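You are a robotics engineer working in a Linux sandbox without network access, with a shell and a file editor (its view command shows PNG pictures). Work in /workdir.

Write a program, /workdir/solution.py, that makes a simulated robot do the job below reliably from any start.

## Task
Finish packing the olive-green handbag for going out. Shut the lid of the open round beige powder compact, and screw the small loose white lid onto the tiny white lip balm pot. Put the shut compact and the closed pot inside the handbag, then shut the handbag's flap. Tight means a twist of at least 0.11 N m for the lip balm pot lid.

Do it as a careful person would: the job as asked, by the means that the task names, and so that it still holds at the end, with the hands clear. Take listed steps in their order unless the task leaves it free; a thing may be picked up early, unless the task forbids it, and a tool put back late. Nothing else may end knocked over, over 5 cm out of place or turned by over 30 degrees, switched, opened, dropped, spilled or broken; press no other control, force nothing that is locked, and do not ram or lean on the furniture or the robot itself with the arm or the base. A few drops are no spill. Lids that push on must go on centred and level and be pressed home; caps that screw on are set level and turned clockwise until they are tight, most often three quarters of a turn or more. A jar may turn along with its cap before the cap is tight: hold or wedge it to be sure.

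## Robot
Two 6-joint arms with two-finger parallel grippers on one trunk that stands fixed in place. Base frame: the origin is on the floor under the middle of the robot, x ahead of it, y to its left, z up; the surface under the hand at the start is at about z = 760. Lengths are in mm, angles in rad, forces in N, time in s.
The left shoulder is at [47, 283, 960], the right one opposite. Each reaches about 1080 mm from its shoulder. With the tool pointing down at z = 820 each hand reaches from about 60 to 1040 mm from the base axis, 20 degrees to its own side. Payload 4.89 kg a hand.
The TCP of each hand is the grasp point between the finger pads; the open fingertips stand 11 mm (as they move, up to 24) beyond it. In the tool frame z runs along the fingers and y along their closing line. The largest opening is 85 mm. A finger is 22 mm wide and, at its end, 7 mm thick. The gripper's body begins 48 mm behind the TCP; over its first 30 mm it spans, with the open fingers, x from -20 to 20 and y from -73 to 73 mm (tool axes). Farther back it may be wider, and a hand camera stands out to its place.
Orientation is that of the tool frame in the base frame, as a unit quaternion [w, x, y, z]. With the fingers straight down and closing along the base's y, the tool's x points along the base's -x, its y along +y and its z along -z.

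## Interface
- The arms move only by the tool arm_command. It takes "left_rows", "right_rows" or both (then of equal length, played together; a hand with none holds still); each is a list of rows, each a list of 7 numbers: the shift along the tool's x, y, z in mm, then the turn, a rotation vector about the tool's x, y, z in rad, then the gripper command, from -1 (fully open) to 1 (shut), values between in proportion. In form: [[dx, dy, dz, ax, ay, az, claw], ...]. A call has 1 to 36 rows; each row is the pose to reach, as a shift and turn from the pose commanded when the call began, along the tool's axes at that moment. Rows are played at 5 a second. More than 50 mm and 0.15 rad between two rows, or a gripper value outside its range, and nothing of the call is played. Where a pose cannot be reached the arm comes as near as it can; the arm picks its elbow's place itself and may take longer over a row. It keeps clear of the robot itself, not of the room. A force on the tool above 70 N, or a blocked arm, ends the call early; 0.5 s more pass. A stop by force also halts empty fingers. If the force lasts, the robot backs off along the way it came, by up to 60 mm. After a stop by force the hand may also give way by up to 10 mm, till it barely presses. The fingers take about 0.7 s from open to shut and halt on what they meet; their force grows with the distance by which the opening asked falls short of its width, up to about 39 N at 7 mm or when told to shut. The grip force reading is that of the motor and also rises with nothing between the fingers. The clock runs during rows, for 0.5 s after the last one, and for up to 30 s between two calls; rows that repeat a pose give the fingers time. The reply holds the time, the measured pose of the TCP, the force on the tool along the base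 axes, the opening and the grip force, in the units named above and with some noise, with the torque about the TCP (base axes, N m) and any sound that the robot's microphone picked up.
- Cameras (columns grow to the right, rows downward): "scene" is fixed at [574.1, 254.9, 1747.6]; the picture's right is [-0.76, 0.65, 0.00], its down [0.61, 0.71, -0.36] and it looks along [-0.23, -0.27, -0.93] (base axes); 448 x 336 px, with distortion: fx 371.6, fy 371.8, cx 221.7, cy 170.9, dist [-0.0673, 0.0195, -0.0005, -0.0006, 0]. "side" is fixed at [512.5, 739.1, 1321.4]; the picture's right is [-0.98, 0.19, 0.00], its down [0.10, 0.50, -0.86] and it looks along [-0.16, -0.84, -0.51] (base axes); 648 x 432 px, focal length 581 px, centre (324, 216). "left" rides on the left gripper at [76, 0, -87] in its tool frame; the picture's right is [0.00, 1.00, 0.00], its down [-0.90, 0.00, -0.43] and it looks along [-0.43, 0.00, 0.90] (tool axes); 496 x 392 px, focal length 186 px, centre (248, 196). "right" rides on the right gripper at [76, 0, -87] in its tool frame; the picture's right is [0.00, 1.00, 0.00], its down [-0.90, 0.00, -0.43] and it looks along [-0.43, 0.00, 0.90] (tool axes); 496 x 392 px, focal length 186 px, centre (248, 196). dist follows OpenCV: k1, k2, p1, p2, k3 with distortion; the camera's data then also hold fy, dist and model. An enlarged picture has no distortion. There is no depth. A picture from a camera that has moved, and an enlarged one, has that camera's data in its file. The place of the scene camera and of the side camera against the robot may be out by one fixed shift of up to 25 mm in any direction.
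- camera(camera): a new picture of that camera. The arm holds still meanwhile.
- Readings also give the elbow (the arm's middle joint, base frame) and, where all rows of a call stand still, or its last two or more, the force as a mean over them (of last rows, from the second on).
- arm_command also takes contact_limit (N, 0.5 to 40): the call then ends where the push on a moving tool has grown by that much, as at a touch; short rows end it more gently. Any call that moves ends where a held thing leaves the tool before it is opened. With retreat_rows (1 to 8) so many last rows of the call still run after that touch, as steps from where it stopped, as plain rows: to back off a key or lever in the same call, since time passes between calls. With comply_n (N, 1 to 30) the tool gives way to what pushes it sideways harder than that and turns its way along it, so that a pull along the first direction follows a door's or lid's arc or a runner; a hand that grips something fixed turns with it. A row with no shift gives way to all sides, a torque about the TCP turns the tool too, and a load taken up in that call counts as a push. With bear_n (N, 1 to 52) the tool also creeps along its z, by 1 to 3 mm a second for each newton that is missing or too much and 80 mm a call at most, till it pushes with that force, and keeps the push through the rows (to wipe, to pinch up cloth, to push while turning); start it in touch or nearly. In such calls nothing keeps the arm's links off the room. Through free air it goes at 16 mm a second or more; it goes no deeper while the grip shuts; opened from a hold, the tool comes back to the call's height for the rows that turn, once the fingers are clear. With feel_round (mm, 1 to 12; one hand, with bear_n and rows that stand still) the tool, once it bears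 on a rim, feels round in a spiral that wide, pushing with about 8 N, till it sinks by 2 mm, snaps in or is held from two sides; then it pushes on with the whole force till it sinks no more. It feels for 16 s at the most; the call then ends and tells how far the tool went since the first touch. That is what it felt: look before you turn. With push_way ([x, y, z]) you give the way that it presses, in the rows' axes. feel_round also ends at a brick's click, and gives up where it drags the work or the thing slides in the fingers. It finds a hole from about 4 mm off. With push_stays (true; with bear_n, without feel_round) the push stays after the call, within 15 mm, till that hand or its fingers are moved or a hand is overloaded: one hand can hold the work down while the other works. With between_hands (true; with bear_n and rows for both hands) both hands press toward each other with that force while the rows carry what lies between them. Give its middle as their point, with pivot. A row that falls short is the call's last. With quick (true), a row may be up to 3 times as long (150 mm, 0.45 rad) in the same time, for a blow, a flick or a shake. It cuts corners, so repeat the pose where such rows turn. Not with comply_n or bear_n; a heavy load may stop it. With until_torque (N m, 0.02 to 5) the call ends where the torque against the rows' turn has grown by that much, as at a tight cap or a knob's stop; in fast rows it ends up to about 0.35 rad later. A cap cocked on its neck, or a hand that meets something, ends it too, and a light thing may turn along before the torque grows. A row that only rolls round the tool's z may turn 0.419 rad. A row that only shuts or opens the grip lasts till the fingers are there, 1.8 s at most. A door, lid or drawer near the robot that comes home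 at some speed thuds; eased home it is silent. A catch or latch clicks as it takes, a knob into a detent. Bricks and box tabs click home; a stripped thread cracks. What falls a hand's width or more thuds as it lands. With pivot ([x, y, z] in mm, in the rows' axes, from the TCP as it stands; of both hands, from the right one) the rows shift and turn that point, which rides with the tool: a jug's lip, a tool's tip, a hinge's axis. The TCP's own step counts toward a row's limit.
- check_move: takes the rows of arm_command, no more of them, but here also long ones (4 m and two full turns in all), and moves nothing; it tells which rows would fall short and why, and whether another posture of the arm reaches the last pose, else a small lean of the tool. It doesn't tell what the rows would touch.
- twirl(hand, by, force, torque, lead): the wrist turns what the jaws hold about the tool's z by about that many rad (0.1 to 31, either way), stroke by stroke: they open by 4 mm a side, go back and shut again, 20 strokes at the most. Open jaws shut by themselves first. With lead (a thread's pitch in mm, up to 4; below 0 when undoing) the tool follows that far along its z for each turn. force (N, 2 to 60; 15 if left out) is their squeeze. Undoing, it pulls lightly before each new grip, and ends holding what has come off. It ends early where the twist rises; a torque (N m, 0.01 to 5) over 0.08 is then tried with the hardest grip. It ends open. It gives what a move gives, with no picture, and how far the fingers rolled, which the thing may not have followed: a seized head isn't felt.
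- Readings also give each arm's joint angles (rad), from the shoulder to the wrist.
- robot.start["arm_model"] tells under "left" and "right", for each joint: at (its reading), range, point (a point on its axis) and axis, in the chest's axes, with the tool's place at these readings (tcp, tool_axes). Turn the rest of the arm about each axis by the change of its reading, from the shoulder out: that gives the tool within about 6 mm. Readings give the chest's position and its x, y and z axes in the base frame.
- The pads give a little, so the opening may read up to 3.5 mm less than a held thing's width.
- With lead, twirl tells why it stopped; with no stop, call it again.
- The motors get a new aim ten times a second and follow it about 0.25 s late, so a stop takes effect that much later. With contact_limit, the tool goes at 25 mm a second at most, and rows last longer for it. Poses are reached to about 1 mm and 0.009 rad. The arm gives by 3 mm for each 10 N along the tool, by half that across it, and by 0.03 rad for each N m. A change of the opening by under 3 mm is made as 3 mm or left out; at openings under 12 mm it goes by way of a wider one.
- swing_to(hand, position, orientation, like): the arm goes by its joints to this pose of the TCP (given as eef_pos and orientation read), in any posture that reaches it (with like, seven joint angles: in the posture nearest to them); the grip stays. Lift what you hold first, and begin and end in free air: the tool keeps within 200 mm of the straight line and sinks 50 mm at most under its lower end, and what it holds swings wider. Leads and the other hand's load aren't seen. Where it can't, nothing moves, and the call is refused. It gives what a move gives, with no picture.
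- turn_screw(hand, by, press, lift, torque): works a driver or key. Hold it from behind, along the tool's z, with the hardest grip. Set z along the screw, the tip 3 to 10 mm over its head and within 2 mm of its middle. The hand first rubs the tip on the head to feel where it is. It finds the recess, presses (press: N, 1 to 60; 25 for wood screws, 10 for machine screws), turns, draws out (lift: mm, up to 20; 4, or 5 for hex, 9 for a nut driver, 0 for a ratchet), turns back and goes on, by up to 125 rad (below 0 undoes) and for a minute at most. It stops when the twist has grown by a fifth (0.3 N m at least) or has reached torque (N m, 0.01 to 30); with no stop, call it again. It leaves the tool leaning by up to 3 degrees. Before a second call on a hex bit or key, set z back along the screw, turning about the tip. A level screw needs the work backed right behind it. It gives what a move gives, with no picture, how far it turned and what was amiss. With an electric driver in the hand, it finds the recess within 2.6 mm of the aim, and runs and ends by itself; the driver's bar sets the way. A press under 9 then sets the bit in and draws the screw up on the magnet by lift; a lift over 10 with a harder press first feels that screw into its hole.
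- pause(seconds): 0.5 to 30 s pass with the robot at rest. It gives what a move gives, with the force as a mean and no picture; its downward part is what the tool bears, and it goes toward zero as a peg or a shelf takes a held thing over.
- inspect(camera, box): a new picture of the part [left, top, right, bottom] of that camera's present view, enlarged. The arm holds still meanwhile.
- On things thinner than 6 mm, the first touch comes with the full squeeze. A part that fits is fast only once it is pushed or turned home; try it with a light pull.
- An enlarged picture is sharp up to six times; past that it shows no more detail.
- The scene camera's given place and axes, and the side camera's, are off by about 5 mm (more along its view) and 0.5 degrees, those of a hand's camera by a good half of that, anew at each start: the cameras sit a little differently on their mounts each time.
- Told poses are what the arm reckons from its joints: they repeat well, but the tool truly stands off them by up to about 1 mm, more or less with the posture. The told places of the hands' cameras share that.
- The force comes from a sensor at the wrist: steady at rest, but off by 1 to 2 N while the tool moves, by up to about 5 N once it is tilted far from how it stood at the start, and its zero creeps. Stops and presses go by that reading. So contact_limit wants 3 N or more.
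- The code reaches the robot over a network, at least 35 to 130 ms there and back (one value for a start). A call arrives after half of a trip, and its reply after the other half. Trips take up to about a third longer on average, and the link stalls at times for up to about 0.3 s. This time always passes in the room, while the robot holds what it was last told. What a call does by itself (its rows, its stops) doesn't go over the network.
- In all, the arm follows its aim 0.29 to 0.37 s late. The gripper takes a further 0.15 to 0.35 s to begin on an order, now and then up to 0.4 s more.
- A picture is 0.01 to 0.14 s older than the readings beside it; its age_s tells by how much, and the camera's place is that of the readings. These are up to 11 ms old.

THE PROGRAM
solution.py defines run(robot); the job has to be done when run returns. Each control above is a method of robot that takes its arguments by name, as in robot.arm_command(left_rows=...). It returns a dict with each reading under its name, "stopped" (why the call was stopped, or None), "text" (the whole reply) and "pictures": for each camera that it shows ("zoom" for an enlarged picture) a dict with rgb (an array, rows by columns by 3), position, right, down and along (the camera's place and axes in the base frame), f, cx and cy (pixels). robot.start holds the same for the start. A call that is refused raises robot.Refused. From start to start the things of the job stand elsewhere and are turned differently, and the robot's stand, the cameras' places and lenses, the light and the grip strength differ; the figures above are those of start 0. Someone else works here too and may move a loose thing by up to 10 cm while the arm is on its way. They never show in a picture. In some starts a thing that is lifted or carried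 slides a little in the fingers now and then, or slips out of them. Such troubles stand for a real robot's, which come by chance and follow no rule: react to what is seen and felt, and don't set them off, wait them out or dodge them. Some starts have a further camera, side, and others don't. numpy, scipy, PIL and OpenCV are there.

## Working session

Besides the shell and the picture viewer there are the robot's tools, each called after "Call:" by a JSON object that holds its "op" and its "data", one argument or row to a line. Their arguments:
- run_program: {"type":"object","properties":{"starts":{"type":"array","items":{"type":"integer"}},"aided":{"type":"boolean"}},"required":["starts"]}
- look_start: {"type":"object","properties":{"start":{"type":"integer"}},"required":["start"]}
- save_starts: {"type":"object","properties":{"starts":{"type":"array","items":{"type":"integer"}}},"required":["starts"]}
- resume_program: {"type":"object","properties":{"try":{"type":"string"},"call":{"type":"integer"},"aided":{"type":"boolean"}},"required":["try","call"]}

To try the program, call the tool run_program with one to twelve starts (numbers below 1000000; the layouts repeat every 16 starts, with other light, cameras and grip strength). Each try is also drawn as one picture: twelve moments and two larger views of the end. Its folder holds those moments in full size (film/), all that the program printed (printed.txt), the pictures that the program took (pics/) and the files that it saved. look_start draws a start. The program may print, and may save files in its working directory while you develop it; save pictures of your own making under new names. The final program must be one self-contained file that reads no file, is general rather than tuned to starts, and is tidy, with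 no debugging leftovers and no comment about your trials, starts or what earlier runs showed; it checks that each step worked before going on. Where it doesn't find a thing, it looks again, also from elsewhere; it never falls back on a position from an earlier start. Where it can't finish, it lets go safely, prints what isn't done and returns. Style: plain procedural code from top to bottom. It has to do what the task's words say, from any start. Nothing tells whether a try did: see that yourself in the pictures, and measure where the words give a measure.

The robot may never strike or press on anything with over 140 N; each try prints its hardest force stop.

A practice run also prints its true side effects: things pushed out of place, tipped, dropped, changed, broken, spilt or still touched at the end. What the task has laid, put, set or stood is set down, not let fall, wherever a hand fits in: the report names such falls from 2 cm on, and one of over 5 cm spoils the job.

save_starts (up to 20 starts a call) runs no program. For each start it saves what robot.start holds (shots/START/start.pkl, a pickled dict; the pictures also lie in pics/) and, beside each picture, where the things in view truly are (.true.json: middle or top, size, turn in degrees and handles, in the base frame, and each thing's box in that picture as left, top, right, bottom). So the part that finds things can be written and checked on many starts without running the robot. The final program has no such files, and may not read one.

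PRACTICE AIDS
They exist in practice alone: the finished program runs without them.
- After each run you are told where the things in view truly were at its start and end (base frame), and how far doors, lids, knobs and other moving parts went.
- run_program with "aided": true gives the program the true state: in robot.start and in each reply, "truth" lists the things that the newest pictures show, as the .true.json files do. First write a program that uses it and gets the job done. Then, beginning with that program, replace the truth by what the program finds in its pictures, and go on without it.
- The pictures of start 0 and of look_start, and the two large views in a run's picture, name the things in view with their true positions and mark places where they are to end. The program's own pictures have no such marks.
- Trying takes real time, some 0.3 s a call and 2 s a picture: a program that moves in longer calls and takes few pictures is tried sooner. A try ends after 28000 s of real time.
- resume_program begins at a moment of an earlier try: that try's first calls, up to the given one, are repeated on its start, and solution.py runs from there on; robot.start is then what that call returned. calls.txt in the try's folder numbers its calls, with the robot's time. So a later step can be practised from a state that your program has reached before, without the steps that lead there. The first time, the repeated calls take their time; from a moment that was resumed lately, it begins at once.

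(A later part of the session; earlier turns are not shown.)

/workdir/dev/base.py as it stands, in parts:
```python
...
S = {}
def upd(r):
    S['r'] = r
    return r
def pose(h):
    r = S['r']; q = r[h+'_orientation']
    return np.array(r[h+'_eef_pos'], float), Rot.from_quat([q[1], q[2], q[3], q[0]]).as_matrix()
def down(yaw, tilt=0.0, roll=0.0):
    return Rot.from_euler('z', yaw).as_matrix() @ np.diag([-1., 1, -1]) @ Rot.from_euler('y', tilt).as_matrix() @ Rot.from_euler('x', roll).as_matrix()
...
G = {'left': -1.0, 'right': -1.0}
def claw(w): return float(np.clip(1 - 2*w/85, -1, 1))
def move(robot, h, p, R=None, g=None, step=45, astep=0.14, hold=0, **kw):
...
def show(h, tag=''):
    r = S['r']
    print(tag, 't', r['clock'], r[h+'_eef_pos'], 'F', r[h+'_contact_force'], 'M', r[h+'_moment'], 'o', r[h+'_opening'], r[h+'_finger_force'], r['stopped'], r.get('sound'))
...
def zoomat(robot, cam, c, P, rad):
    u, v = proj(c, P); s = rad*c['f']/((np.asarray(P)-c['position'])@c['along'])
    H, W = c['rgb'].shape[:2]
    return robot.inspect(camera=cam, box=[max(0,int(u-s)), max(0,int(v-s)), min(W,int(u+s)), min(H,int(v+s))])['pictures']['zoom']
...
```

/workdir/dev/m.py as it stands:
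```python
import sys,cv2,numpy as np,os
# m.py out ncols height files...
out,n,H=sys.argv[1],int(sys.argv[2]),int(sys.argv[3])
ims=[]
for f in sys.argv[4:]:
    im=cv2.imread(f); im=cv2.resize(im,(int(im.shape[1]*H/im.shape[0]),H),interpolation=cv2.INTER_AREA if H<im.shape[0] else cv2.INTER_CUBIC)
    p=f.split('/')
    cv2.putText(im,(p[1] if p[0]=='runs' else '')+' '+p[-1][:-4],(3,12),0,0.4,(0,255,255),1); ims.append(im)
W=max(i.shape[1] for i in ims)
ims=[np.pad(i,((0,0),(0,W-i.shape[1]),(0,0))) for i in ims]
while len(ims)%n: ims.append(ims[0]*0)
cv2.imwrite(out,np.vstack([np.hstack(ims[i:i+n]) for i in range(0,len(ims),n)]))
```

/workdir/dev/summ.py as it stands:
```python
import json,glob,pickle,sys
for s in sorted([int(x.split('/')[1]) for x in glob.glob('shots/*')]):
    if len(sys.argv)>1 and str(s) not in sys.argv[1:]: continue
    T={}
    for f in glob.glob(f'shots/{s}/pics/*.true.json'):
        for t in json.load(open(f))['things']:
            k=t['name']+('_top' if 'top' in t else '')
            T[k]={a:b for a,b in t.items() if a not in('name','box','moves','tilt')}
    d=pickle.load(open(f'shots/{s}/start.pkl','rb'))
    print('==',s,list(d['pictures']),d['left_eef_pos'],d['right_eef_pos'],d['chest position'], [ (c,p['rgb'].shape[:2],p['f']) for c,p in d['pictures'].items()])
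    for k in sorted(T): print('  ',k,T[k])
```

View /workdir/dev/v.png

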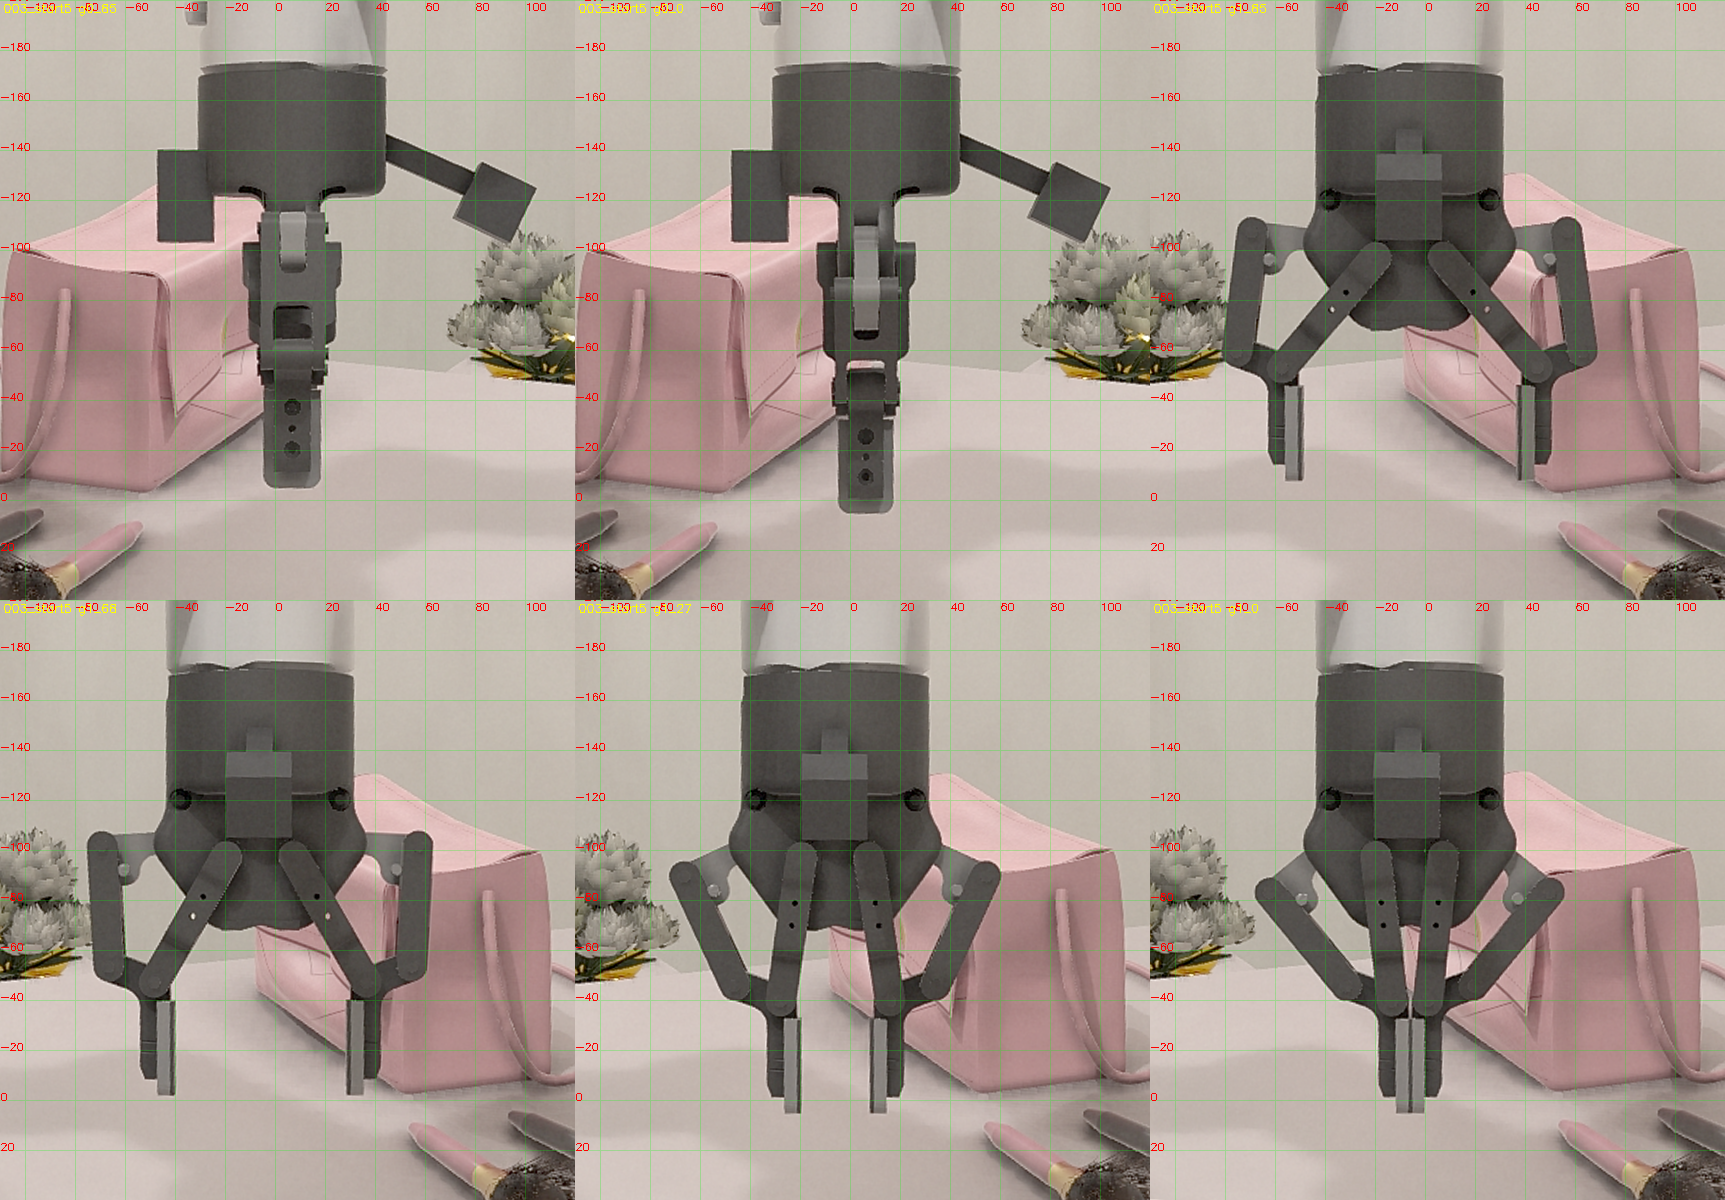

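```bash
cd /workdir
cat dev/base.py > solution.py; cat >> solution.py <<'E'
def run(robot):
    upd(robot.start)
    c=robot.start['pictures']['side']
    h='right'
    L=np.array([360,10,0.]); P=np.array([312,-124,0.]); Z=np.array([0,0,1.])
    R=down(2.6)
    move(robot,h,L+Z*1000,R,claw(42))
    move(robot,h,L+Z*810,R,claw(42),hold=2); show(h)
    move(robot,h,L+Z*786.5,R,hold=2); show(h)
    move(robot,h,L+Z*786.5,R,1,hold=4); show(h)
    zoomat(robot,'side',c,L+Z*775,40)
    move(robot,h,L+Z*830,R); show(h)
    move(robot,h,P+Z*830,R,hold=2); show(h)
    move(robot,h,P+Z*814,R,hold=3); show(h)
    zoomat(robot,'side',c,P+Z*785,40)
    robot.inspect(camera=h,box=[198,170,298,270])
    r=move(robot,h,P+Z*795,R,step=1,contact_limit=4); show(h); print(r['text'])
    zoomat(robot,'side',c,P+Z*785,40)
    r=upd(robot.arm_command(right_rows=[[0,0,0,0,0,0,1]]*5,bear_n=10)); show(h); print(r['text'])
    for i in range(16):
        r=upd(robot.arm_command(right_rows=[[0,0,0,0,0,0.06*k,1] for k in range(1,6)]+[[0,0,0,0,0,0.3,1]]*3,bear_n=10,until_torque=0.15)); show(h,f'{i} {r["right_joint angles"][-1]}')
        if i%5==0: zoomat(robot,'side',c,P+Z*785,40)
    print(r['text'])
E
```

```text
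(no output)
```

Call:
{"op": "run_program", "data": {
  "starts": [0]
}}

```text
start 0: the program ran to its end; ended at 55 s after 33 calls; force stops 0; side effects: balm pot/cap is still touched; picture: runs/004_start0/film.png
truly, at the start (base frame, mm): beige compact lid middle [436.0, -206.0, 804.0], turned to 100.1 degrees (shut 0.0, open 120.0); lip balm pot middle [312.0, -124.0, 771.0], turned 81.0 degrees; olive handbag top [573.0, 171.0, 766.0], turned -162.0 degrees; powder compact middle [407.0, -174.0, 766.0], turned -138.0 degrees; olive handbag flap middle [605.0, 74.0, 951.0], turned to 150.0 degrees (shut 0.0, open 150.0); olive handbag middle [573.0, 171.0, 830.0], turned -162.0 degrees
truly, at the end (base frame, mm): beige compact lid middle [436.0, -206.0, 804.0], turned to 100.1 degrees (shut 0.0, open 120.0); lip balm pot middle [314.0, -123.0, 771.0], turned 54.0 degrees; olive handbag top [573.0, 171.0, 766.0], turned -162.0 degrees; powder compact middle [407.0, -174.0, 766.0], turned -138.0 degrees; olive handbag flap middle [605.0, 74.0, 951.0], turned to 150.0 degrees (shut 0.0, open 150.0); lip balm pot lid middle [314.0, -123.0, 780.0], turned 175.0 degrees; highlighter box middle [640.0, -30.0, 764.0], turned -48.0 degrees; nude eyeshadow palette lid middle [660.0, -140.0, 771.0], turned to -0.0 degrees (shut 0.0, open 120.0); makeup brush middle [570.0, -390.0, 776.0], turned 94.0 degrees; nude eyeshadow palette middle [660.0, -140.0, 764.0], turned -98.0 degrees; olive handbag middle [573.0, 171.0, 830.0], turned -162.0 degrees; makeup brush middle [635.0, -390.0, 776.0], turned 87.0 degrees; thin bangle middle [695.0, -245.0, 762.0], turned 120.0 degrees; binder clip lever middle [724.0, -31.0, 768.0], turned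 to -0.0 degrees (shut 0.0, open 41.0)
truly, parts that move: beige compact lid turns from 0 (shut) to 120 (open) degrees: 100.1 at the start, 100.1 to 100.1 on the way, 100.1 at the end; olive handbag flap turns from 0 (shut) to 150 (open) degrees: 150 at the start, 150 to 150 on the way, 150 at the end; nude eyeshadow palette lid turns from 0 (shut) to 120 (open) degrees: -0 at the start, -0 to -0 on the way, -0 at the end; binder clip lever turns from 0 (shut) to 41 (open) degrees: -0 at the start, -0 to -0 on the way, -0 at the end; rose eyeshadow palette lid turns from 0 (shut) to 120 (open) degrees: -0 at the start, -0 to -0 on the way, -0 at the end
0, 1.0]]
0 -1.792 t 20.2 [313.0, -123.7, 803.9] F [-0.8, 1.0, 8.9] M [-0.05, -0.08, 0.0] o 26.8 38.5 None None
1 -1.489 t 22.5 [313.3, -123.8, 803.7] F [-0.6, 0.4, 10.1] M [0.06, -0.07, -0.01] o 26.8 38.5 None None
2 -1.185 t 24.8 [313.2, -123.7, 803.5] F [1.0, -0.7, 8.7] M [0.05, -0.04, 0.0] o 26.8 39.3 None None
3 -0.892 t 27.1 [313.5, -123.9, 803.4] F [-0.1, 0.4, 8.7] M [-0.08, -0.04, 0.01] o 26.8 38.7 None None
4 -0.588 t 29.3 [313.3, -123.7, 803.1] F [0.3, -0.6, 11.3] M [-0.13, -0.13, 0.01] o 26.8 38.5 None None
5 -0.291 t 31.6 [313.2, -123.6, 803.0] F [0.8, 0.5, 8.4] M [-0.2, -0.16, 0.0] o 26.8 38.8 None None
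6 0.007 t 34.0 [313.1, -123.8, 802.8] F [1.5, -0.6, 8.6] M [-0.11, -0.06, 0.01] o 26.8 39.1 None None
7 0.307 t 36.2 [313.3, -124.0, 802.7] F [-0.6, 0.2, 9.1] M [0.05, -0.08, 0.01] o 26.8 39.2 None None
8 0.607 t 38.5 [313.2, -124.1, 802.3] F [-1.3, 0.5, 12.1] M [-0.08, -0.11, 0.01] o 26.8 38.3 None None
9 0.909 t 40.8 [312.9, -124.0, 802.2] F [0.5, -0.5, 9.3] M [-0.05, -0.12, 0.0] o 26.8 39.0 None None
10 1.206 t 43.1 [313.3, -124.0, 802.0] F [-1.5, -1.2, 11.7] M [-0.07, 0.07, 0.0] o 26.8 39.1 None None
11 1.51 t 45.4 [313.0, -124.3, 801.9] F [-0.9, 0.6, 9.4] M [-0.06, -0.07, 0.01] o 26.8 39.4 None None
12 1.812 t 47.7 [312.9, -124.0, 801.6] F [-0.8, 0.1, 8.9] M [0.02, -0.05, 0.02] o 26.8 38.8 None None
13 2.107 t 50.0 [312.9, -123.8, 801.3] F [-1.9, -1.8, 12.2] M [0.02, 0.07, 0.01] o 26.8 39.2 None None
14 2.409 t 52.2 [313.0, -123.9, 801.2] F [-1.6, -0.8, 9.2] M [-0.05, 0.01, 0.0] o 26.8 38.6 None None
15 2.709 t 54.5 [313.1, -123.9, 801.2] F [-1.9, -1.8, 12.4] M [0.02, 0.04, 0.02] o 26.8 39.0 None None
clock: 54.5
left_eef_pos: [505.3, 242.1, 1215.7]
left_orientation: [0.0, 0.0, 1.0, 0.0]
left_contact_force: [0.5, -0.4, -0.4]
left_mean force: [0.6, -0.24, -0.4]
left_moment: [0.05, 0.06, 0.01]
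left_opening: 85.2
left_finger_force: 0.1
left_joint angles: [0.096, -0.058, 0.0, 1.44, 1.382, 1.571, 0.096]
left_elbow: [35.0, 415.0, 1384.1]
right_eef_pos: [313.1, -123.9, 801.2]
right_orientation: [-0.001, 0.891, 0.455, 0.0]
right_contact_force: [-1.9, -1.8, 12.4]
right_mean force: [-0.71, -1.51, 10.57]
right_moment: [0.02, 0.04, 0.02]
right_opening: 26.8
right_finger_force: 39.0
right_joint angles: [0.511, 0.154, 0.0, 2.45, 2.606, 1.569, 2.709]
right_elbow: [112.9, -382.1, 1380.1]
right joints allow a turn about the tool's z of: [0.349, -5.76]
chest position: [-0.1, -0.1, 959.8]
chest axes: [[1.0, 0.0, 0.0002], [0.0, 1.0, 0.0], [-0.0002, 0.0, 1.0]]
```

```bash
cd /workdir && grep -v '^left\|^chest' runs/004_start0/printed.txt | head -36; python3 dev/m.py dev/v.png 4 300 runs/004_start0/pics/*zoom.png
```

```text
 t 6.6 [359.1, 10.7, 810.2] F [-0.2, -0.1, -0.1] M [0.02, -0.03, 0.01] o 42.4 0.1 None None
 t 7.9 [360.0, 10.4, 786.4] F [-0.7, 0.5, 0.1] M [-0.07, -0.11, 0.0] o 42.4 0.1 None None
 t 9.5 [359.8, 10.1, 786.4] F [-0.3, -0.2, 0.1] M [0.03, -0.04, -0.01] o 26.8 38.1 None None
 t 10.5 [359.8, 9.5, 830.1] F [-1.0, 0.3, -0.6] M [-0.04, -0.15, -0.02] o 26.8 38.8 None None
 t 12.4 [312.8, -123.6, 830.0] F [-0.4, 0.7, 0.3] M [-0.09, -0.04, 0.01] o 26.8 38.8 None None
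 t 13.8 [312.0, -124.2, 814.0] F [0.3, -0.1, 0.4] M [0.03, 0.03, 0.01] o 26.8 38.7 None None
 t 16.1 [312.2, -124.2, 808.5] F [-0.4, -0.1, 0.5] M [0.04, -0.09, 0.01] o 26.8 38.7 stopped in row 8 (right hand): the force on the tool changed by as much as was asked; the commanded pose now lies on the row's line, as far along as the tool got None
clock: 16.1
right_eef_pos: [312.2, -124.2, 808.5]
right_orientation: [0.002, 0.964, -0.267, -0.001]
right_contact_force: [-0.4, -0.1, 0.5]
right_moment: [0.04, -0.09, 0.01]
right_opening: 26.8
right_finger_force: 38.7
right_joint angles: [0.513, 0.129, 0.0, 2.443, 2.567, 1.571, -2.087]
right_elbow: [105.2, -387.1, 1380.9]
right joints allow a turn about the tool's z of: [5.061, -0.873]
stopped in row 8 (right hand): the force on the tool changed by as much as was asked; the commanded pose now lies on the row's line, as far along as the tool got
 t 17.9 [312.5, -123.9, 804.1] F [-1.7, -1.3, 9.3] M [0.04, -0.03, 0.01] o 26.8 39.0 None None
clock: 17.9
right_eef_pos: [312.5, -123.9, 804.1]
right_orientation: [0.002, 0.964, -0.267, -0.001]
right_contact_force: [-1.7, -1.3, 9.3]
right_mean force: [-1.34, -0.95, 5.51]
right_moment: [0.04, -0.03, 0.01]
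right_opening: 26.8
right_finger_force: 39.0
right_joint angles: [0.513, 0.145, 0.0, 2.447, 2.588, 1.571, -2.087]
right_elbow: [109.9, -384.2, 1381.0]
right joints allow a turn about the tool's z of: [5.061, -0.873]
0 -1.792 t 20.2 [313.0, -123.7, 803.9] F [-0.8, 1.0, 8.9] M [-0.05, -0.08, 0.0] o 26.8 38.5 None None
1 -1.489 t 22.5 [313.3, -123.8, 803.7] F [-0.6, 0.4, 10.1] M [0.06, -0.07, -0.01] o 26.8 38.5 None None
2 -1.185 t 24.8 [313.2, -123.7, 803.5] F [1.0, -0.7, 8.7] M [0.05, -0.04, 0.0] o 26.8 39.3 None None
3 -0.892 t 27.1 [313.5, -123.9, 803.4] F [-0.1, 0.4, 8.7] M [-0.08, -0.04, 0.01] o 26.8 38.7 None None
4 -0.588 t 29.3 [313.3, -123.7, 803.1] F [0.3, -0.6, 11.3] M [-0.13, -0.13, 0.01] o 26.8 38.5 None None
5 -0.291 t 31.6 [313.2, -123.6, 803.0] F [0.8, 0.5, 8.4] M [-0.2, -0.16, 0.0] o 26.8 38.8 None None
```

View /workdir/dev/v.png

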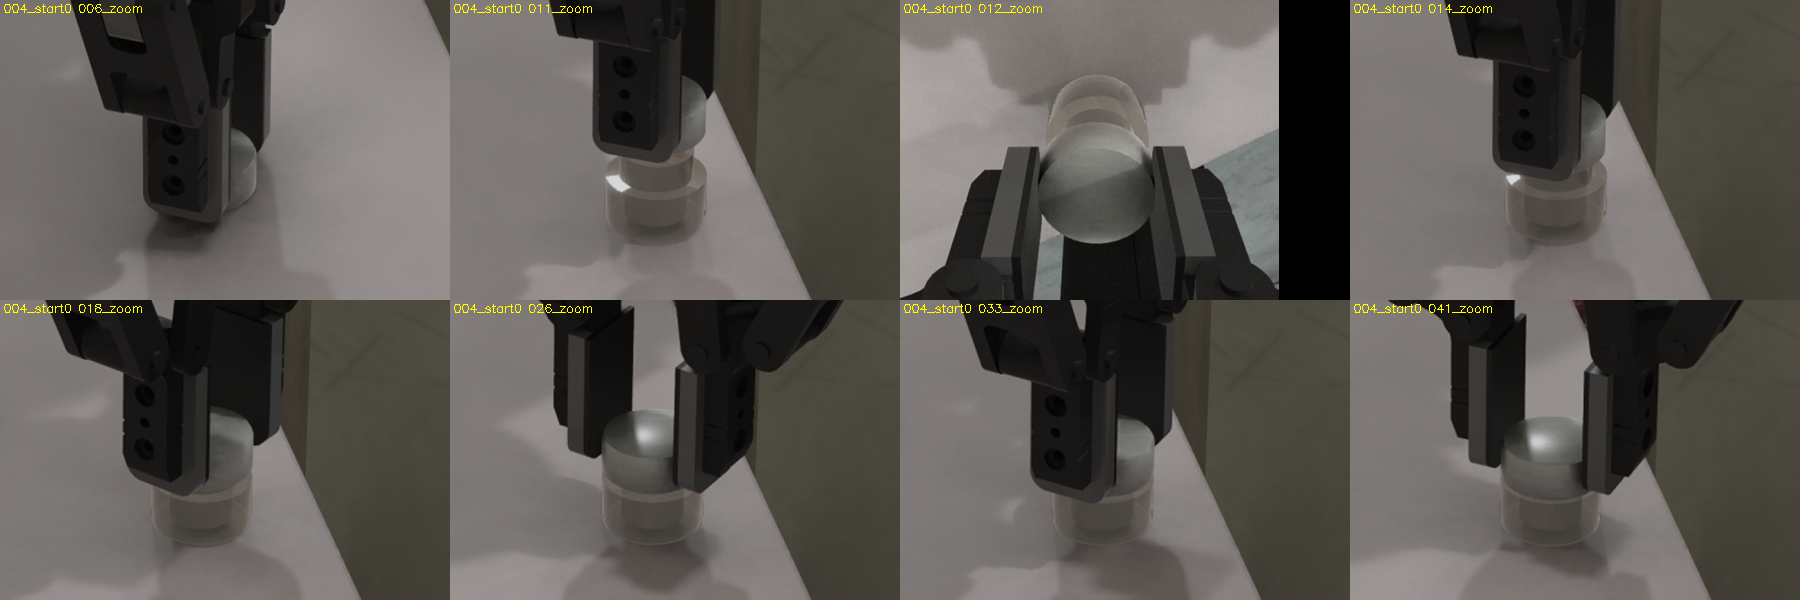

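```bash
cd /workdir && tail -3 runs/004_start0/calls.txt; cat dev/base.py > solution.py; cat >> solution.py <<'E'
def tr(robot,names,cam='right'):
    r=robot.camera(camera=cam)
    print('   ',[(t['name'],t.get('centre'),t.get('yaw'),t.get('tilt'),t.get('now')) for t in r['truth'] if any(n in t['name'] for n in names) and 'top' not in t])
def run(robot):
    upd(robot.start)
    h='right'
    p,R=pose(h)
    move(robot,h,p,R,claw(38),hold=3)
    r=upd(robot.arm_command(right_rows=[[0,0,-0.5,0,0,-0.4*k,claw(38)] for k in range(1,12)]))
    r=upd(robot.arm_command(right_rows=[[0,0,0,0,0,0,claw(38)]]*2+[[0,0,0,0,0,0,1]]*4)); show(h)
    for n in (10,20,30,40,50):
      r=upd(robot.arm_command(right_rows=[[0,0,0,0,0,0,1]]*5,bear_n=n)); show(h)
      for i in range(2):
        r=upd(robot.arm_command(right_rows=[[0,0,0,0,0,0,1]]*5+[[0,0,0,0,0,0.02*k,1] for k in range(1,11)],bear_n=n,until_torque=0.15)); show(h,f'{n} {i} {r["right_joint angles"][-1]}')
      tr(robot,['balm'])
E
```

```text
31 52.2 s arm_command
32 54.5 s arm_command
33 54.6 s inspect
```

Call:
{"op": "resume_program", "data": {
  "try": "004_start0",
  "call": 33,
  "aided": true
}}

```text
start 0: the program ran to its end; ended at 106 s after 23 calls; force stops 0; side effects: balm pot is still touched; balm pot/cap is still touched; picture: runs/005_start0/film.png
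truly, at the start (base frame, mm): beige compact lid middle [436.0, -206.0, 804.0], turned to 100.1 degrees (shut 0.0, open 120.0); lip balm pot middle [312.0, -124.0, 771.0], turned 81.0 degrees; olive handbag top [573.0, 171.0, 766.0], turned -162.0 degrees; powder compact middle [407.0, -174.0, 766.0], turned -138.0 degrees; olive handbag flap middle [605.0, 74.0, 951.0], turned to 150.0 degrees (shut 0.0, open 150.0); olive handbag middle [573.0, 171.0, 830.0], turned -162.0 degrees
truly, at the end (base frame, mm): beige compact lid middle [436.0, -206.0, 804.0], turned to 100.1 degrees (shut 0.0, open 120.0); lip balm pot middle [318.0, -119.0, 771.0], turned 3.0 degrees; olive handbag top [573.0, 171.0, 766.0], turned -162.0 degrees; powder compact middle [407.0, -174.0, 766.0], turned -138.0 degrees; olive handbag flap middle [605.0, 74.0, 951.0], turned to 150.0 degrees (shut 0.0, open 150.0); lip balm pot lid middle [318.0, -119.0, 781.0], turned 115.0 degrees; highlighter box middle [640.0, -30.0, 764.0], turned -48.0 degrees; nude eyeshadow palette lid middle [660.0, -140.0, 771.0], turned to -0.0 degrees (shut 0.0, open 120.0); nude eyeshadow palette middle [660.0, -140.0, 764.0], turned -98.0 degrees; makeup brush middle [570.0, -390.0, 776.0], turned 94.0 degrees; olive handbag middle [573.0, 171.0, 830.0], turned -162.0 degrees; thin bangle middle [695.0, -245.0, 762.0], turned 120.0 degrees; makeup brush middle [635.0, -390.0, 776.0], turned 87.0 degrees; binder clip lever middle [724.0, -31.0, 768.0], turned to -0.0 degrees (shut 0.0, open 41.0); binder clip middle [725.0, -33.0, 764.0], turned -170.0 degrees
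truly, parts that move: beige compact lid turns from 0 (shut) to 120 (open) degrees: 100.1 at the start, 100.1 to 100.1 on the way, 100.1 at the end; olive handbag flap turns from 0 (shut) to 150 (open) degrees: 150 at the start, 150 to 150 on the way, 150 at the end; nude eyeshadow palette lid turns from 0 (shut) to 120 (open) degrees: -0 at the start, -0 to -0 on the way, -0 at the end; binder clip lever turns from 0 (shut) to 41 (open) degrees: -0 at the start, -0 to -0 on the way, -0 at the end; rose eyeshadow palette lid turns from 0 (shut) to 120 (open) degrees: -0 at the start, -0 to -0 on the way, -0 at the end
26.8 38.9 None None
    [('lip balm pot', [313.0, -123.0, 771.0], 31.0, 0, None), ('lip balm pot lid', [313.0, -123.0, 781.0], 152.0, 0, None)]
 t 74.0 [313.4, -123.8, 797.6] F [-3.5, -0.8, 22.0] M [0.02, -0.09, 0.0] o 26.8 39.1 None None
20 0 -1.091 t 79.3 [313.6, -123.3, 797.6] F [-0.7, -2.7, 19.4] M [0.08, 0.02, 0.02] o 26.8 38.5 None None
20 1 -0.894 t 84.2 [313.6, -123.4, 797.4] F [0.1, -0.4, 19.3] M [0.04, -0.16, 0.0] o 26.8 38.7 None None
    [('lip balm pot', [314.0, -122.0, 771.0], 13.0, 0, None), ('lip balm pot lid', [314.0, -122.0, 780.0], 129.0, 0, None)]
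 t 85.9 [313.6, -123.3, 796.5] F [-1.4, -1.4, 29.2] M [-0.03, -0.07, 0.0] o 26.8 38.8 None None
30 0 -0.794 t 89.6 [314.1, -123.1, 796.7] F [-0.4, -0.4, 2.1] M [0.11, -0.04, 0.0] o 26.8 39.6 stopped in row 11 (right hand): the torque grew by the amount asked; the commanded pose is now the measured one None
30 1 -0.705 t 92.8 [314.9, -122.3, 796.4] F [-0.2, 0.1, 1.5] M [0.07, -0.06, 0.01] o 26.8 39.0 stopped in row 11 (right hand): the torque grew by the amount asked; the commanded pose is now the measured one None
    [('lip balm pot', [315.0, -121.0, 771.0], 6.0, 0, None), ('lip balm pot lid', [315.0, -121.0, 781.0], 118.0, 0, None)]
 t 94.5 [315.5, -121.6, 795.2] F [-6.5, -4.9, 39.7] M [0.0, 0.17, 0.02] o 26.8 38.7 None None
40 0 -0.693 t 96.6 [316.2, -121.2, 795.6] F [-0.1, -0.1, 3.9] M [0.02, -0.02, -0.02] o 26.8 38.7 stopped in row 8 (right hand): the torque grew by the amount asked; the commanded pose is now the measured one None
40 1 -0.597 t 99.9 [317.5, -119.7, 784.0] F [0.2, -0.3, 3.0] M [-0.01, -0.06, 0.0] o 26.8 38.7 stopped in row 12 (right hand): the torque grew by the amount asked; the commanded pose is now the measured one None
    [('lip balm pot', [317.0, -120.0, 771.0], 3.0, 0, None), ('lip balm pot lid', [317.0, -120.0, 781.0], 115.0, 0, None)]
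 t 101.7 [317.7, -119.6, 783.5] F [-7.3, -6.2, 48.1] M [-0.19, 0.43, 0.1] o 26.8 38.8 None None
50 0 -0.599 t 103.6 [318.0, -119.2, 783.7] F [0.4, -0.3, 3.4] M [0.05, -0.12, 0.0] o 26.8 38.7 stopped in row 8 (right hand): the torque grew by the amount asked; the commanded pose is now the measured one None
50 1 -0.597 t 105.7 [318.3, -119.0, 783.6] F [0.7, -0.2, 4.4] M [0.12, -0.05, 0.0] o 26.8 38.5 stopped in row 7 (right hand): the torque grew by the amount asked; the commanded pose is now the measured one None
    [('lip balm pot', [318.0, -119.0, 771.0], 3.0, 0, None), ('lip balm pot lid', [318.0, -119.0, 781.0], 115.0, 0, None)]
```

```bash
cd /workdir && cat >> dev/base.py <<'E'
def tr(robot,names,cam='right'):
    r=robot.camera(camera=cam)
    print('   ',[(t['name'],t.get('centre'),t.get('yaw'),t.get('tilt'),t.get('now')) for t in r['truth'] if any(n in t['name'] for n in names) and 'top' not in t])
E
cat dev/base.py > solution.py; cat >> solution.py <<'E'
def run(robot):
    upd(robot.start)
    h='right'; G[h]=1
    c=robot.camera(camera='side')['pictures']['side']
    p,R=pose(h)
    move(robot,h,[313,-124,900],R)
    move(robot,h,[330,-100,900],down(-0.5),hold=2); show(h)
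    RL=np.array([[0,0,1],[-1,0,0],[0,-1,0.]]).T
    move(robot,'left',[330,150,1150],down(np.pi/2),claw(60))
    move(robot,'left',[330,20,1000],RL);show('left')
    move(robot,'left',[330,-20,859],RL);show('left')
    move(robot,'left',[330,-88,859],RL,step=15,hold=2);show('left')
    move(robot,'left',[330,-88,859],RL,1,hold=4);show('left');show(h)
    zoomat(robot,'side',c,[330,-100,870],60)
    tr(robot,['balm'],'left')
    for T in (0.05,0.08,0.11,0.15,0.2,0.25,0.3,0.4,0.5):
        r=upd(robot.arm_command(right_rows=[[0,0,0,0,0,0.008*k,1] for k in range(1,36)],until_torque=T)); show(h,f'{T} {r["right_joint angles"][-1]}')
        print([l for l in r['text'].split('\n') if not l.startswith(('left','right','chest','clock','stopped'))])
        tr(robot,['balm'],'left')
E
```

```text
(no output)
```

Call:
{"op": "resume_program", "data": {
  "try": "004_start0",
  "call": 33,
  "aided": true
}}

```text
start 0: the program ran to its end; ended at 130 s after 28 calls; force stops 0; side effects: balm pot/cap is still touched; picture: runs/006_start0/film.png
truly, at the start (base frame, mm): beige compact lid middle [436.0, -206.0, 804.0], turned to 100.1 degrees (shut 0.0, open 120.0); lip balm pot middle [312.0, -124.0, 771.0], turned 81.0 degrees; olive handbag top [573.0, 171.0, 766.0], turned -162.0 degrees; powder compact middle [407.0, -174.0, 766.0], turned -138.0 degrees; olive handbag flap middle [605.0, 74.0, 951.0], turned to 150.0 degrees (shut 0.0, open 150.0); olive handbag middle [573.0, 171.0, 830.0], turned -162.0 degrees
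truly, at the end (base frame, mm): beige compact lid middle [436.0, -206.0, 804.0], turned to 100.1 degrees (shut 0.0, open 120.0); lip balm pot middle [333.0, -104.0, 870.0], turned 34.0 degrees; olive handbag top [573.0, 171.0, 766.0], turned -162.0 degrees; powder compact middle [407.0, -174.0, 766.0], turned -138.0 degrees; olive handbag flap middle [605.0, 74.0, 951.0], turned to 150.0 degrees (shut 0.0, open 150.0); lip balm pot lid middle [333.0, -104.0, 879.0], turned 155.0 degrees; olive handbag middle [573.0, 171.0, 830.0], turned -162.0 degrees; highlighter box middle [640.0, -30.0, 764.0], turned -48.0 degrees; nude eyeshadow palette lid middle [660.0, -140.0, 771.0], turned to -0.0 degrees (shut 0.0, open 120.0); nude eyeshadow palette middle [660.0, -140.0, 764.0], turned -98.0 degrees; makeup brush middle [570.0, -390.0, 776.0], turned 94.0 degrees; thin bangle middle [695.0, -245.0, 762.0], turned 120.0 degrees; makeup brush middle [635.0, -390.0, 776.0], turned 87.0 degrees; binder clip lever middle [724.0, -31.0, 768.0], turned to -0.0 degrees (shut 0.0, open 41.0)
truly, parts that move: beige compact lid turns from 0 (shut) to 120 (open) degrees: 100.1 at the start, 100.1 to 100.1 on the way, 100.1 at the end; olive handbag flap turns from 0 (shut) to 150 (open) degrees: 150 at the start, 150 to 150 on the way, 150 at the end; nude eyeshadow palette lid turns from 0 (shut) to 120 (open) degrees: -0 at the start, -0 to -0 on the way, -0 at the end; binder clip lever turns from 0 (shut) to 41 (open) degrees: -0 at the start, -0 to -0 on the way, -0 at the end
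', [330.0, -98.0, 870.0], 135.0, 0, None), ('lip balm pot lid', [330.0, -98.0, 879.0], -104.0, 0, None)]
0.08 1.604 t 86.7 [329.8, -99.5, 899.3] F [-1.0, -0.1, 0.1] M [0.01, -0.16, 0.0] o 26.8 38.7 None None
['hardest press of base, trunk or arm so far: 93 N', 'stops so far: 3']
    [('lip balm pot', [330.0, -98.0, 869.0], 119.0, 0, None), ('lip balm pot lid', [330.0, -98.0, 879.0], -120.0, 0, None)]
0.11 1.885 t 94.4 [329.6, -99.5, 899.4] F [0.2, 0.1, 0.0] M [-0.02, 0.03, 0.0] o 26.8 39.0 None None
['hardest press of base, trunk or arm so far: 93 N', 'stops so far: 3']
    [('lip balm pot', [330.0, -98.0, 869.0], 103.0, 0, None), ('lip balm pot lid', [330.0, -98.0, 879.0], -136.0, 0, None)]
0.15 2.164 t 102.1 [330.3, -100.0, 899.3] F [-1.0, -0.2, -0.5] M [0.03, -0.16, 0.01] o 26.8 38.7 None None
['hardest press of base, trunk or arm so far: 93 N', 'stops so far: 3']
    [('lip balm pot', [330.0, -99.0, 869.0], 87.0, 0, None), ('lip balm pot lid', [330.0, -99.0, 879.0], -152.0, 0, None)]
0.2 2.447 t 109.8 [330.1, -100.2, 900.0] F [-0.5, -0.4, 0.0] M [0.07, -0.08, 0.0] o 26.8 38.2 None None
['hardest press of base, trunk or arm so far: 93 N', 'stops so far: 3']
    [('lip balm pot', [331.0, -99.0, 870.0], 71.0, 1, None), ('lip balm pot lid', [331.0, -99.0, 879.0], -168.0, 1, None)]
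0.25 2.728 t 117.6 [329.6, -99.4, 900.0] F [-0.4, -0.1, -0.4] M [0.02, -0.08, 0.0] o 26.8 38.8 None None
['hardest press of base, trunk or arm so far: 93 N', 'stops so far: 3']
    [('lip balm pot', [330.0, -99.0, 870.0], 55.0, 1, None), ('lip balm pot lid', [330.0, -99.0, 879.0], 176.0, 1, None)]
0.3 3.005 t 125.3 [329.5, -99.6, 900.0] F [-0.1, -0.1, 0.5] M [0.02, -0.03, -0.01] o 26.8 38.6 None None
['hardest press of base, trunk or arm so far: 93 N', 'stops so far: 3']
    [('lip balm pot', [330.0, -99.0, 870.0], 39.0, 1, None), ('lip balm pot lid', [330.0, -99.0, 880.0], 160.0, 1, None)]
0.4 3.054 t 128.4 [331.9, -102.8, 900.2] F [-1.1, 0.3, 1.1] M [-0.03, -0.16, 0.0] o 26.8 38.7 None None
['hardest press of base, trunk or arm so far: 93 N', 'stops so far: 3']
    [('lip balm pot', [332.0, -102.0, 870.0], 35.0, 0, None), ('lip balm pot lid', [332.0, -102.0, 879.0], 156.0, 0, None)]
0.5 3.06 t 130.2 [333.2, -105.1, 899.7] F [-0.7, 0.2, -0.5] M [-0.03, -0.1, 0.01] o 26.8 39.0 None None
['hardest press of base, trunk or arm so far: 93 N', 'stops so far: 3']
    [('lip balm pot', [333.0, -104.0, 870.0], 34.0, 0, None), ('lip balm pot lid', [333.0, -104.0, 879.0], 155.0, 0, None)]
```

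```bash
cd /workdir && cut -c1-170 runs/006_start0/printed.txt | head -22
```

```text
 t 59.6 [330.1, -99.9, 900.0] F [-0.6, -0.9, 0.5] M [0.13, -0.09, -0.01] o 26.8 39.1 None None
 t 65.9 [330.2, 27.6, 1010.9] F [1.8, 1.4, -2.8] M [-0.49, -0.01, -0.2] o 60.4 0.0 None None
 t 68.2 [329.8, -3.6, 927.8] F [1.7, 0.9, -4.3] M [-0.69, -0.03, -0.21] o 60.4 0.1 stopped in row 4 (left hand): the arm was blocked (forearm on something outside); the c
 t 70.1 [329.8, -15.8, 930.3] F [2.1, 1.9, -3.5] M [-0.58, -0.03, -0.27] o 60.4 0.0 stopped in row 3 (left hand): the arm was blocked (forearm on something outside); the 
 t 71.1 [331.4, -27.7, 919.4] F [1.4, 1.6, -3.8] M [-0.63, -0.03, -0.16] o 0.0 17.5 stopped in row 3 (left hand): the arm was blocked (forearm on something outside); the 
 t 71.1 [330.0, -100.1, 899.8] F [-1.3, 0.8, 0.4] M [-0.12, -0.18, 0.0] o 26.8 38.7 stopped in row 3 (left hand): the arm was blocked (forearm on something outside); the 
    [('lip balm pot', [330.0, -99.0, 870.0], 151.0, 0, None), ('lip balm pot lid', [330.0, -99.0, 879.0], -88.0, 0, None)]
0.05 1.326 t 78.9 [329.8, -99.5, 899.9] F [-0.7, 0.0, -0.1] M [0.01, -0.11, -0.01] o 26.8 38.4 None None
['hardest press of base, trunk or arm so far: 93 N', 'stops so far: 3']
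    [('lip balm pot', [330.0, -98.0, 870.0], 135.0, 0, None), ('lip balm pot lid', [330.0, -98.0, 879.0], -104.0, 0, None)]
0.08 1.604 t 86.7 [329.8, -99.5, 899.3] F [-1.0, -0.1, 0.1] M [0.01, -0.16, 0.0] o 26.8 38.7 None None
['hardest press of base, trunk or arm so far: 93 N', 'stops so far: 3']
    [('lip balm pot', [330.0, -98.0, 869.0], 119.0, 0, None), ('lip balm pot lid', [330.0, -98.0, 879.0], -120.0, 0, None)]
0.11 1.885 t 94.4 [329.6, -99.5, 899.4] F [0.2, 0.1, 0.0] M [-0.02, 0.03, 0.0] o 26.8 39.0 None None
['hardest press of base, trunk or arm so far: 93 N', 'stops so far: 3']
    [('lip balm pot', [330.0, -98.0, 869.0], 103.0, 0, None), ('lip balm pot lid', [330.0, -98.0, 879.0], -136.0, 0, None)]
0.15 2.164 t 102.1 [330.3, -100.0, 899.3] F [-1.0, -0.2, -0.5] M [0.03, -0.16, 0.01] o 26.8 38.7 None None
['hardest press of base, trunk or arm so far: 93 N', 'stops so far: 3']
    [('lip balm pot', [330.0, -99.0, 869.0], 87.0, 0, None), ('lip balm pot lid', [330.0, -99.0, 879.0], -152.0, 0, None)]
0.2 2.447 t 109.8 [330.1, -100.2, 900.0] F [-0.5, -0.4, 0.0] M [0.07, -0.08, 0.0] o 26.8 38.2 None None
['hardest press of base, trunk or arm so far: 93 N', 'stops so far: 3']
    [('lip balm pot', [331.0, -99.0, 870.0], 71.0, 1, None), ('lip balm pot lid', [331.0, -99.0, 879.0], -168.0, 1, None)]
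```

```bash
cd /workdir && cat dev/base.py > solution.py; cat >> solution.py <<'E'
def run(robot):
    upd(robot.start)
    h='right'; G[h]=1
    p,R=pose(h)
    move(robot,h,[313,-124,900],R)
    move(robot,h,[400,-100,1240],down(0.5),hold=2); show(h)
    RL=np.array([[0,0,1],[-1,0,0],[0,-1,0.]]).T
    move(robot,'left',[400,200,1200],down(np.pi/2),claw(60))
    move(robot,'left',[400,20,1199],RL);show('left')
    move(robot,'left',[400,-88,1199],RL,step=15,hold=2);show('left')
    move(robot,'left',[400,-88,1199],RL,1,hold=4);show('left');show(h)
    if not 24<S['r']['left_opening']<29: return
    robot.inspect(camera='left',box=[198,170,298,270])
    tr(robot,['balm'],'left')
    for T in (0.05,0.08,0.11,0.15,0.2,0.25,0.3,0.4,0.5):
        r=upd(robot.arm_command(right_rows=[[0,0,0,0,0,0.008*k,1] for k in range(1,36)],until_torque=T)); print(T,r["right_joint angles"][-1],r['right_moment'],r['left_moment'],(r['stopped'] or '')[:50],r.get('sound'),end='')
        tr(robot,['balm'],'left')
E
```

```text
(no output)
```

Call:
{"op": "resume_program", "data": {
  "try": "004_start0",
  "call": 33,
  "aided": true
}}

```text
start 0: the program ran to its end; ended at 128 s after 26 calls; force stops 0; side effects: balm pot is still touched; balm pot/cap is still touched; picture: runs/007_start0/film.png
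truly, at the start (base frame, mm): beige compact lid middle [436.0, -206.0, 804.0], turned to 100.1 degrees (shut 0.0, open 120.0); lip balm pot middle [312.0, -124.0, 771.0], turned 81.0 degrees; olive handbag top [573.0, 171.0, 766.0], turned -162.0 degrees; powder compact middle [407.0, -174.0, 766.0], turned -138.0 degrees; olive handbag flap middle [605.0, 74.0, 951.0], turned to 150.0 degrees (shut 0.0, open 150.0); olive handbag middle [573.0, 171.0, 830.0], turned -162.0 degrees
truly, at the end (base frame, mm): beige compact lid middle [436.0, -206.0, 804.0], turned to 100.1 degrees (shut 0.0, open 120.0); lip balm pot middle [400.0, -98.0, 1210.0], turned 139.0 degrees; olive handbag top [573.0, 171.0, 766.0], turned -162.0 degrees; powder compact middle [407.0, -174.0, 766.0], turned -138.0 degrees; olive handbag flap middle [605.0, 74.0, 951.0], turned to 150.0 degrees (shut 0.0, open 150.0); lip balm pot lid middle [399.0, -98.0, 1219.0], turned -124.0 degrees
truly, parts that move: beige compact lid turns from 0 (shut) to 120 (open) degrees: 100.1 at the start, 100.1 to 100.1 on the way, 100.1 at the end; olive handbag flap turns from 0 (shut) to 150 (open) degrees: 150 at the start, 150 to 150 on the way, 150 at the end; nude eyeshadow palette lid turns from 0 (shut) to 120 (open) degrees: -0 at the start, -0 to -0 on the way, -0 at the end; binder clip lever turns from 0 (shut) to 41 (open) degrees: -0 at the start, -0 to -0 on the way, -0 at the end
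 t 60.9 [400.8, -99.3, 1240.1] F [-0.7, 0.1, -0.2] M [-0.02, -0.1, -0.01] o 26.8 39.1 None None
 t 67.3 [399.7, 26.6, 1198.3] F [2.2, 2.2, -3.2] M [-0.55, -0.02, -0.27] o 60.4 0.0 None None
 t 70.0 [399.7, -88.1, 1199.7] F [2.2, 1.9, -3.6] M [-0.58, -0.02, -0.27] o 60.4 0.1 None None
 t 71.5 [399.9, -88.0, 1199.7] F [3.2, 1.9, -3.5] M [-0.58, -0.02, -0.25] o 26.8 38.9 None None
 t 71.5 [400.6, -99.3, 1240.1] F [-1.5, -0.6, 0.0] M [0.07, -0.05, 0.0] o 26.8 38.2 None None
    [('lip balm pot', [400.0, -99.0, 1210.0], -152.0, 1, None), ('lip balm pot lid', [400.0, -99.0, 1220.0], -31.0, 1, None)]
0.05 -0.028 [0.05, -0.05, 0.03] [-0.6, 0.0, -0.27] stopped in row 3 (right hand): the torque grew by  None    [('lip balm pot', [400.0, -99.0, 1210.0], -152.0, 1, None), ('lip balm pot lid', [400.0, -99.0, 1220.0], -31.0, 1, None)]
0.08 0.054 [0.01, -0.06, 0.1] [-0.61, -0.02, -0.34] stopped in row 11 (right hand): the torque grew by None    [('lip balm pot', [400.0, -99.0, 1210.0], -152.0, 1, None), ('lip balm pot lid', [400.0, -99.0, 1219.0], -36.0, 1, None)]
0.11 0.332 [0.07, -0.14, 0.19] [-0.62, -0.03, -0.47]  None    [('lip balm pot', [400.0, -99.0, 1210.0], -152.0, 1, None), ('lip balm pot lid', [400.0, -99.0, 1219.0], -52.0, 1, None)]
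0.15 0.415 [0.01, -0.02, 0.27] [-0.62, 0.0, -0.55] stopped in row 11 (right hand): the torque grew by None    [('lip balm pot', [400.0, -99.0, 1210.0], -153.0, 0, None), ('lip balm pot lid', [400.0, -99.0, 1219.0], -56.0, 0, None)]
0.2 0.492 [-0.06, -0.14, 0.29] [-0.65, 0.02, -0.48] stopped in row 12 (right hand): the torque grew by None    [('lip balm pot', [399.0, -99.0, 1210.0], -158.0, 0, None), ('lip balm pot lid', [399.0, -99.0, 1219.0], -61.0, 0, None)]
0.25 0.764 [0.03, -0.03, 0.4] [-0.6, 0.01, -0.49]  None    [('lip balm pot', [400.0, -98.0, 1210.0], -173.0, 1, None), ('lip balm pot lid', [399.0, -98.0, 1219.0], -76.0, 1, None)]
0.3 1.052 [0.05, 0.05, 0.36] [-0.65, -0.05, -0.48]  None    [('lip balm pot', [400.0, -98.0, 1210.0], 171.0, 1, None), ('lip balm pot lid', [400.0, -98.0, 1219.0], -92.0, 1, None)]
0.4 1.335 [0.13, -0.04, 0.29] [-0.58, 0.02, -0.53]  None    [('lip balm pot', [400.0, -98.0, 1210.0], 155.0, 1, None), ('lip balm pot lid', [400.0, -98.0, 1219.0], -108.0, 0, None)]
0.5 1.609 [0.06, 0.0, 0.37] [-0.58, -0.01, -0.55]  None    [('lip balm pot', [400.0, -98.0, 1210.0], 139.0, 1, None), ('lip balm pot lid', [399.0, -98.0, 1219.0], -124.0, 1, None)]
```

```bash
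cd /workdir && cat dev/base.py > solution.py; cat >> solution.py <<'E'
def run(robot):
    upd(robot.start)
    h='right'; G[h]=1
    c=robot.camera(camera='side')['pictures']['side']
    p,R=pose(h)
    move(robot,h,p,R,claw(40),hold=3)
    move(robot,h,[313,-124,822],R)
    R=down(1.5)
    g=claw(9)
    move(robot,h,[313,-124,822],R,g,hold=3);show(h)
    move(robot,h,[313,-124,812],R,g,hold=3);show(h)
    r=upd(robot.arm_command(right_rows=[[0,0,0,0,0,0,g]]*5,bear_n=10)); show(h)
    zoomat(robot,'side',c,[313,-124,785],40)
    for n in (20,30,40,45,50):
      r=upd(robot.arm_command(right_rows=[[0,0,0,0,0,0,g]]*5,bear_n=n)); show(h)
      for i in range(2):
        r=upd(robot.arm_command(right_rows=[[0,0,0,0,0,0,g]]*3+[[0,0,0,0,0,0.02*k,g] for k in range(1,16)],bear_n=n)); show(h,f'{n} {i} {r["right_joint angles"][-1]}')
      tr(robot,['balm'])
E
```

```text
(no output)
```

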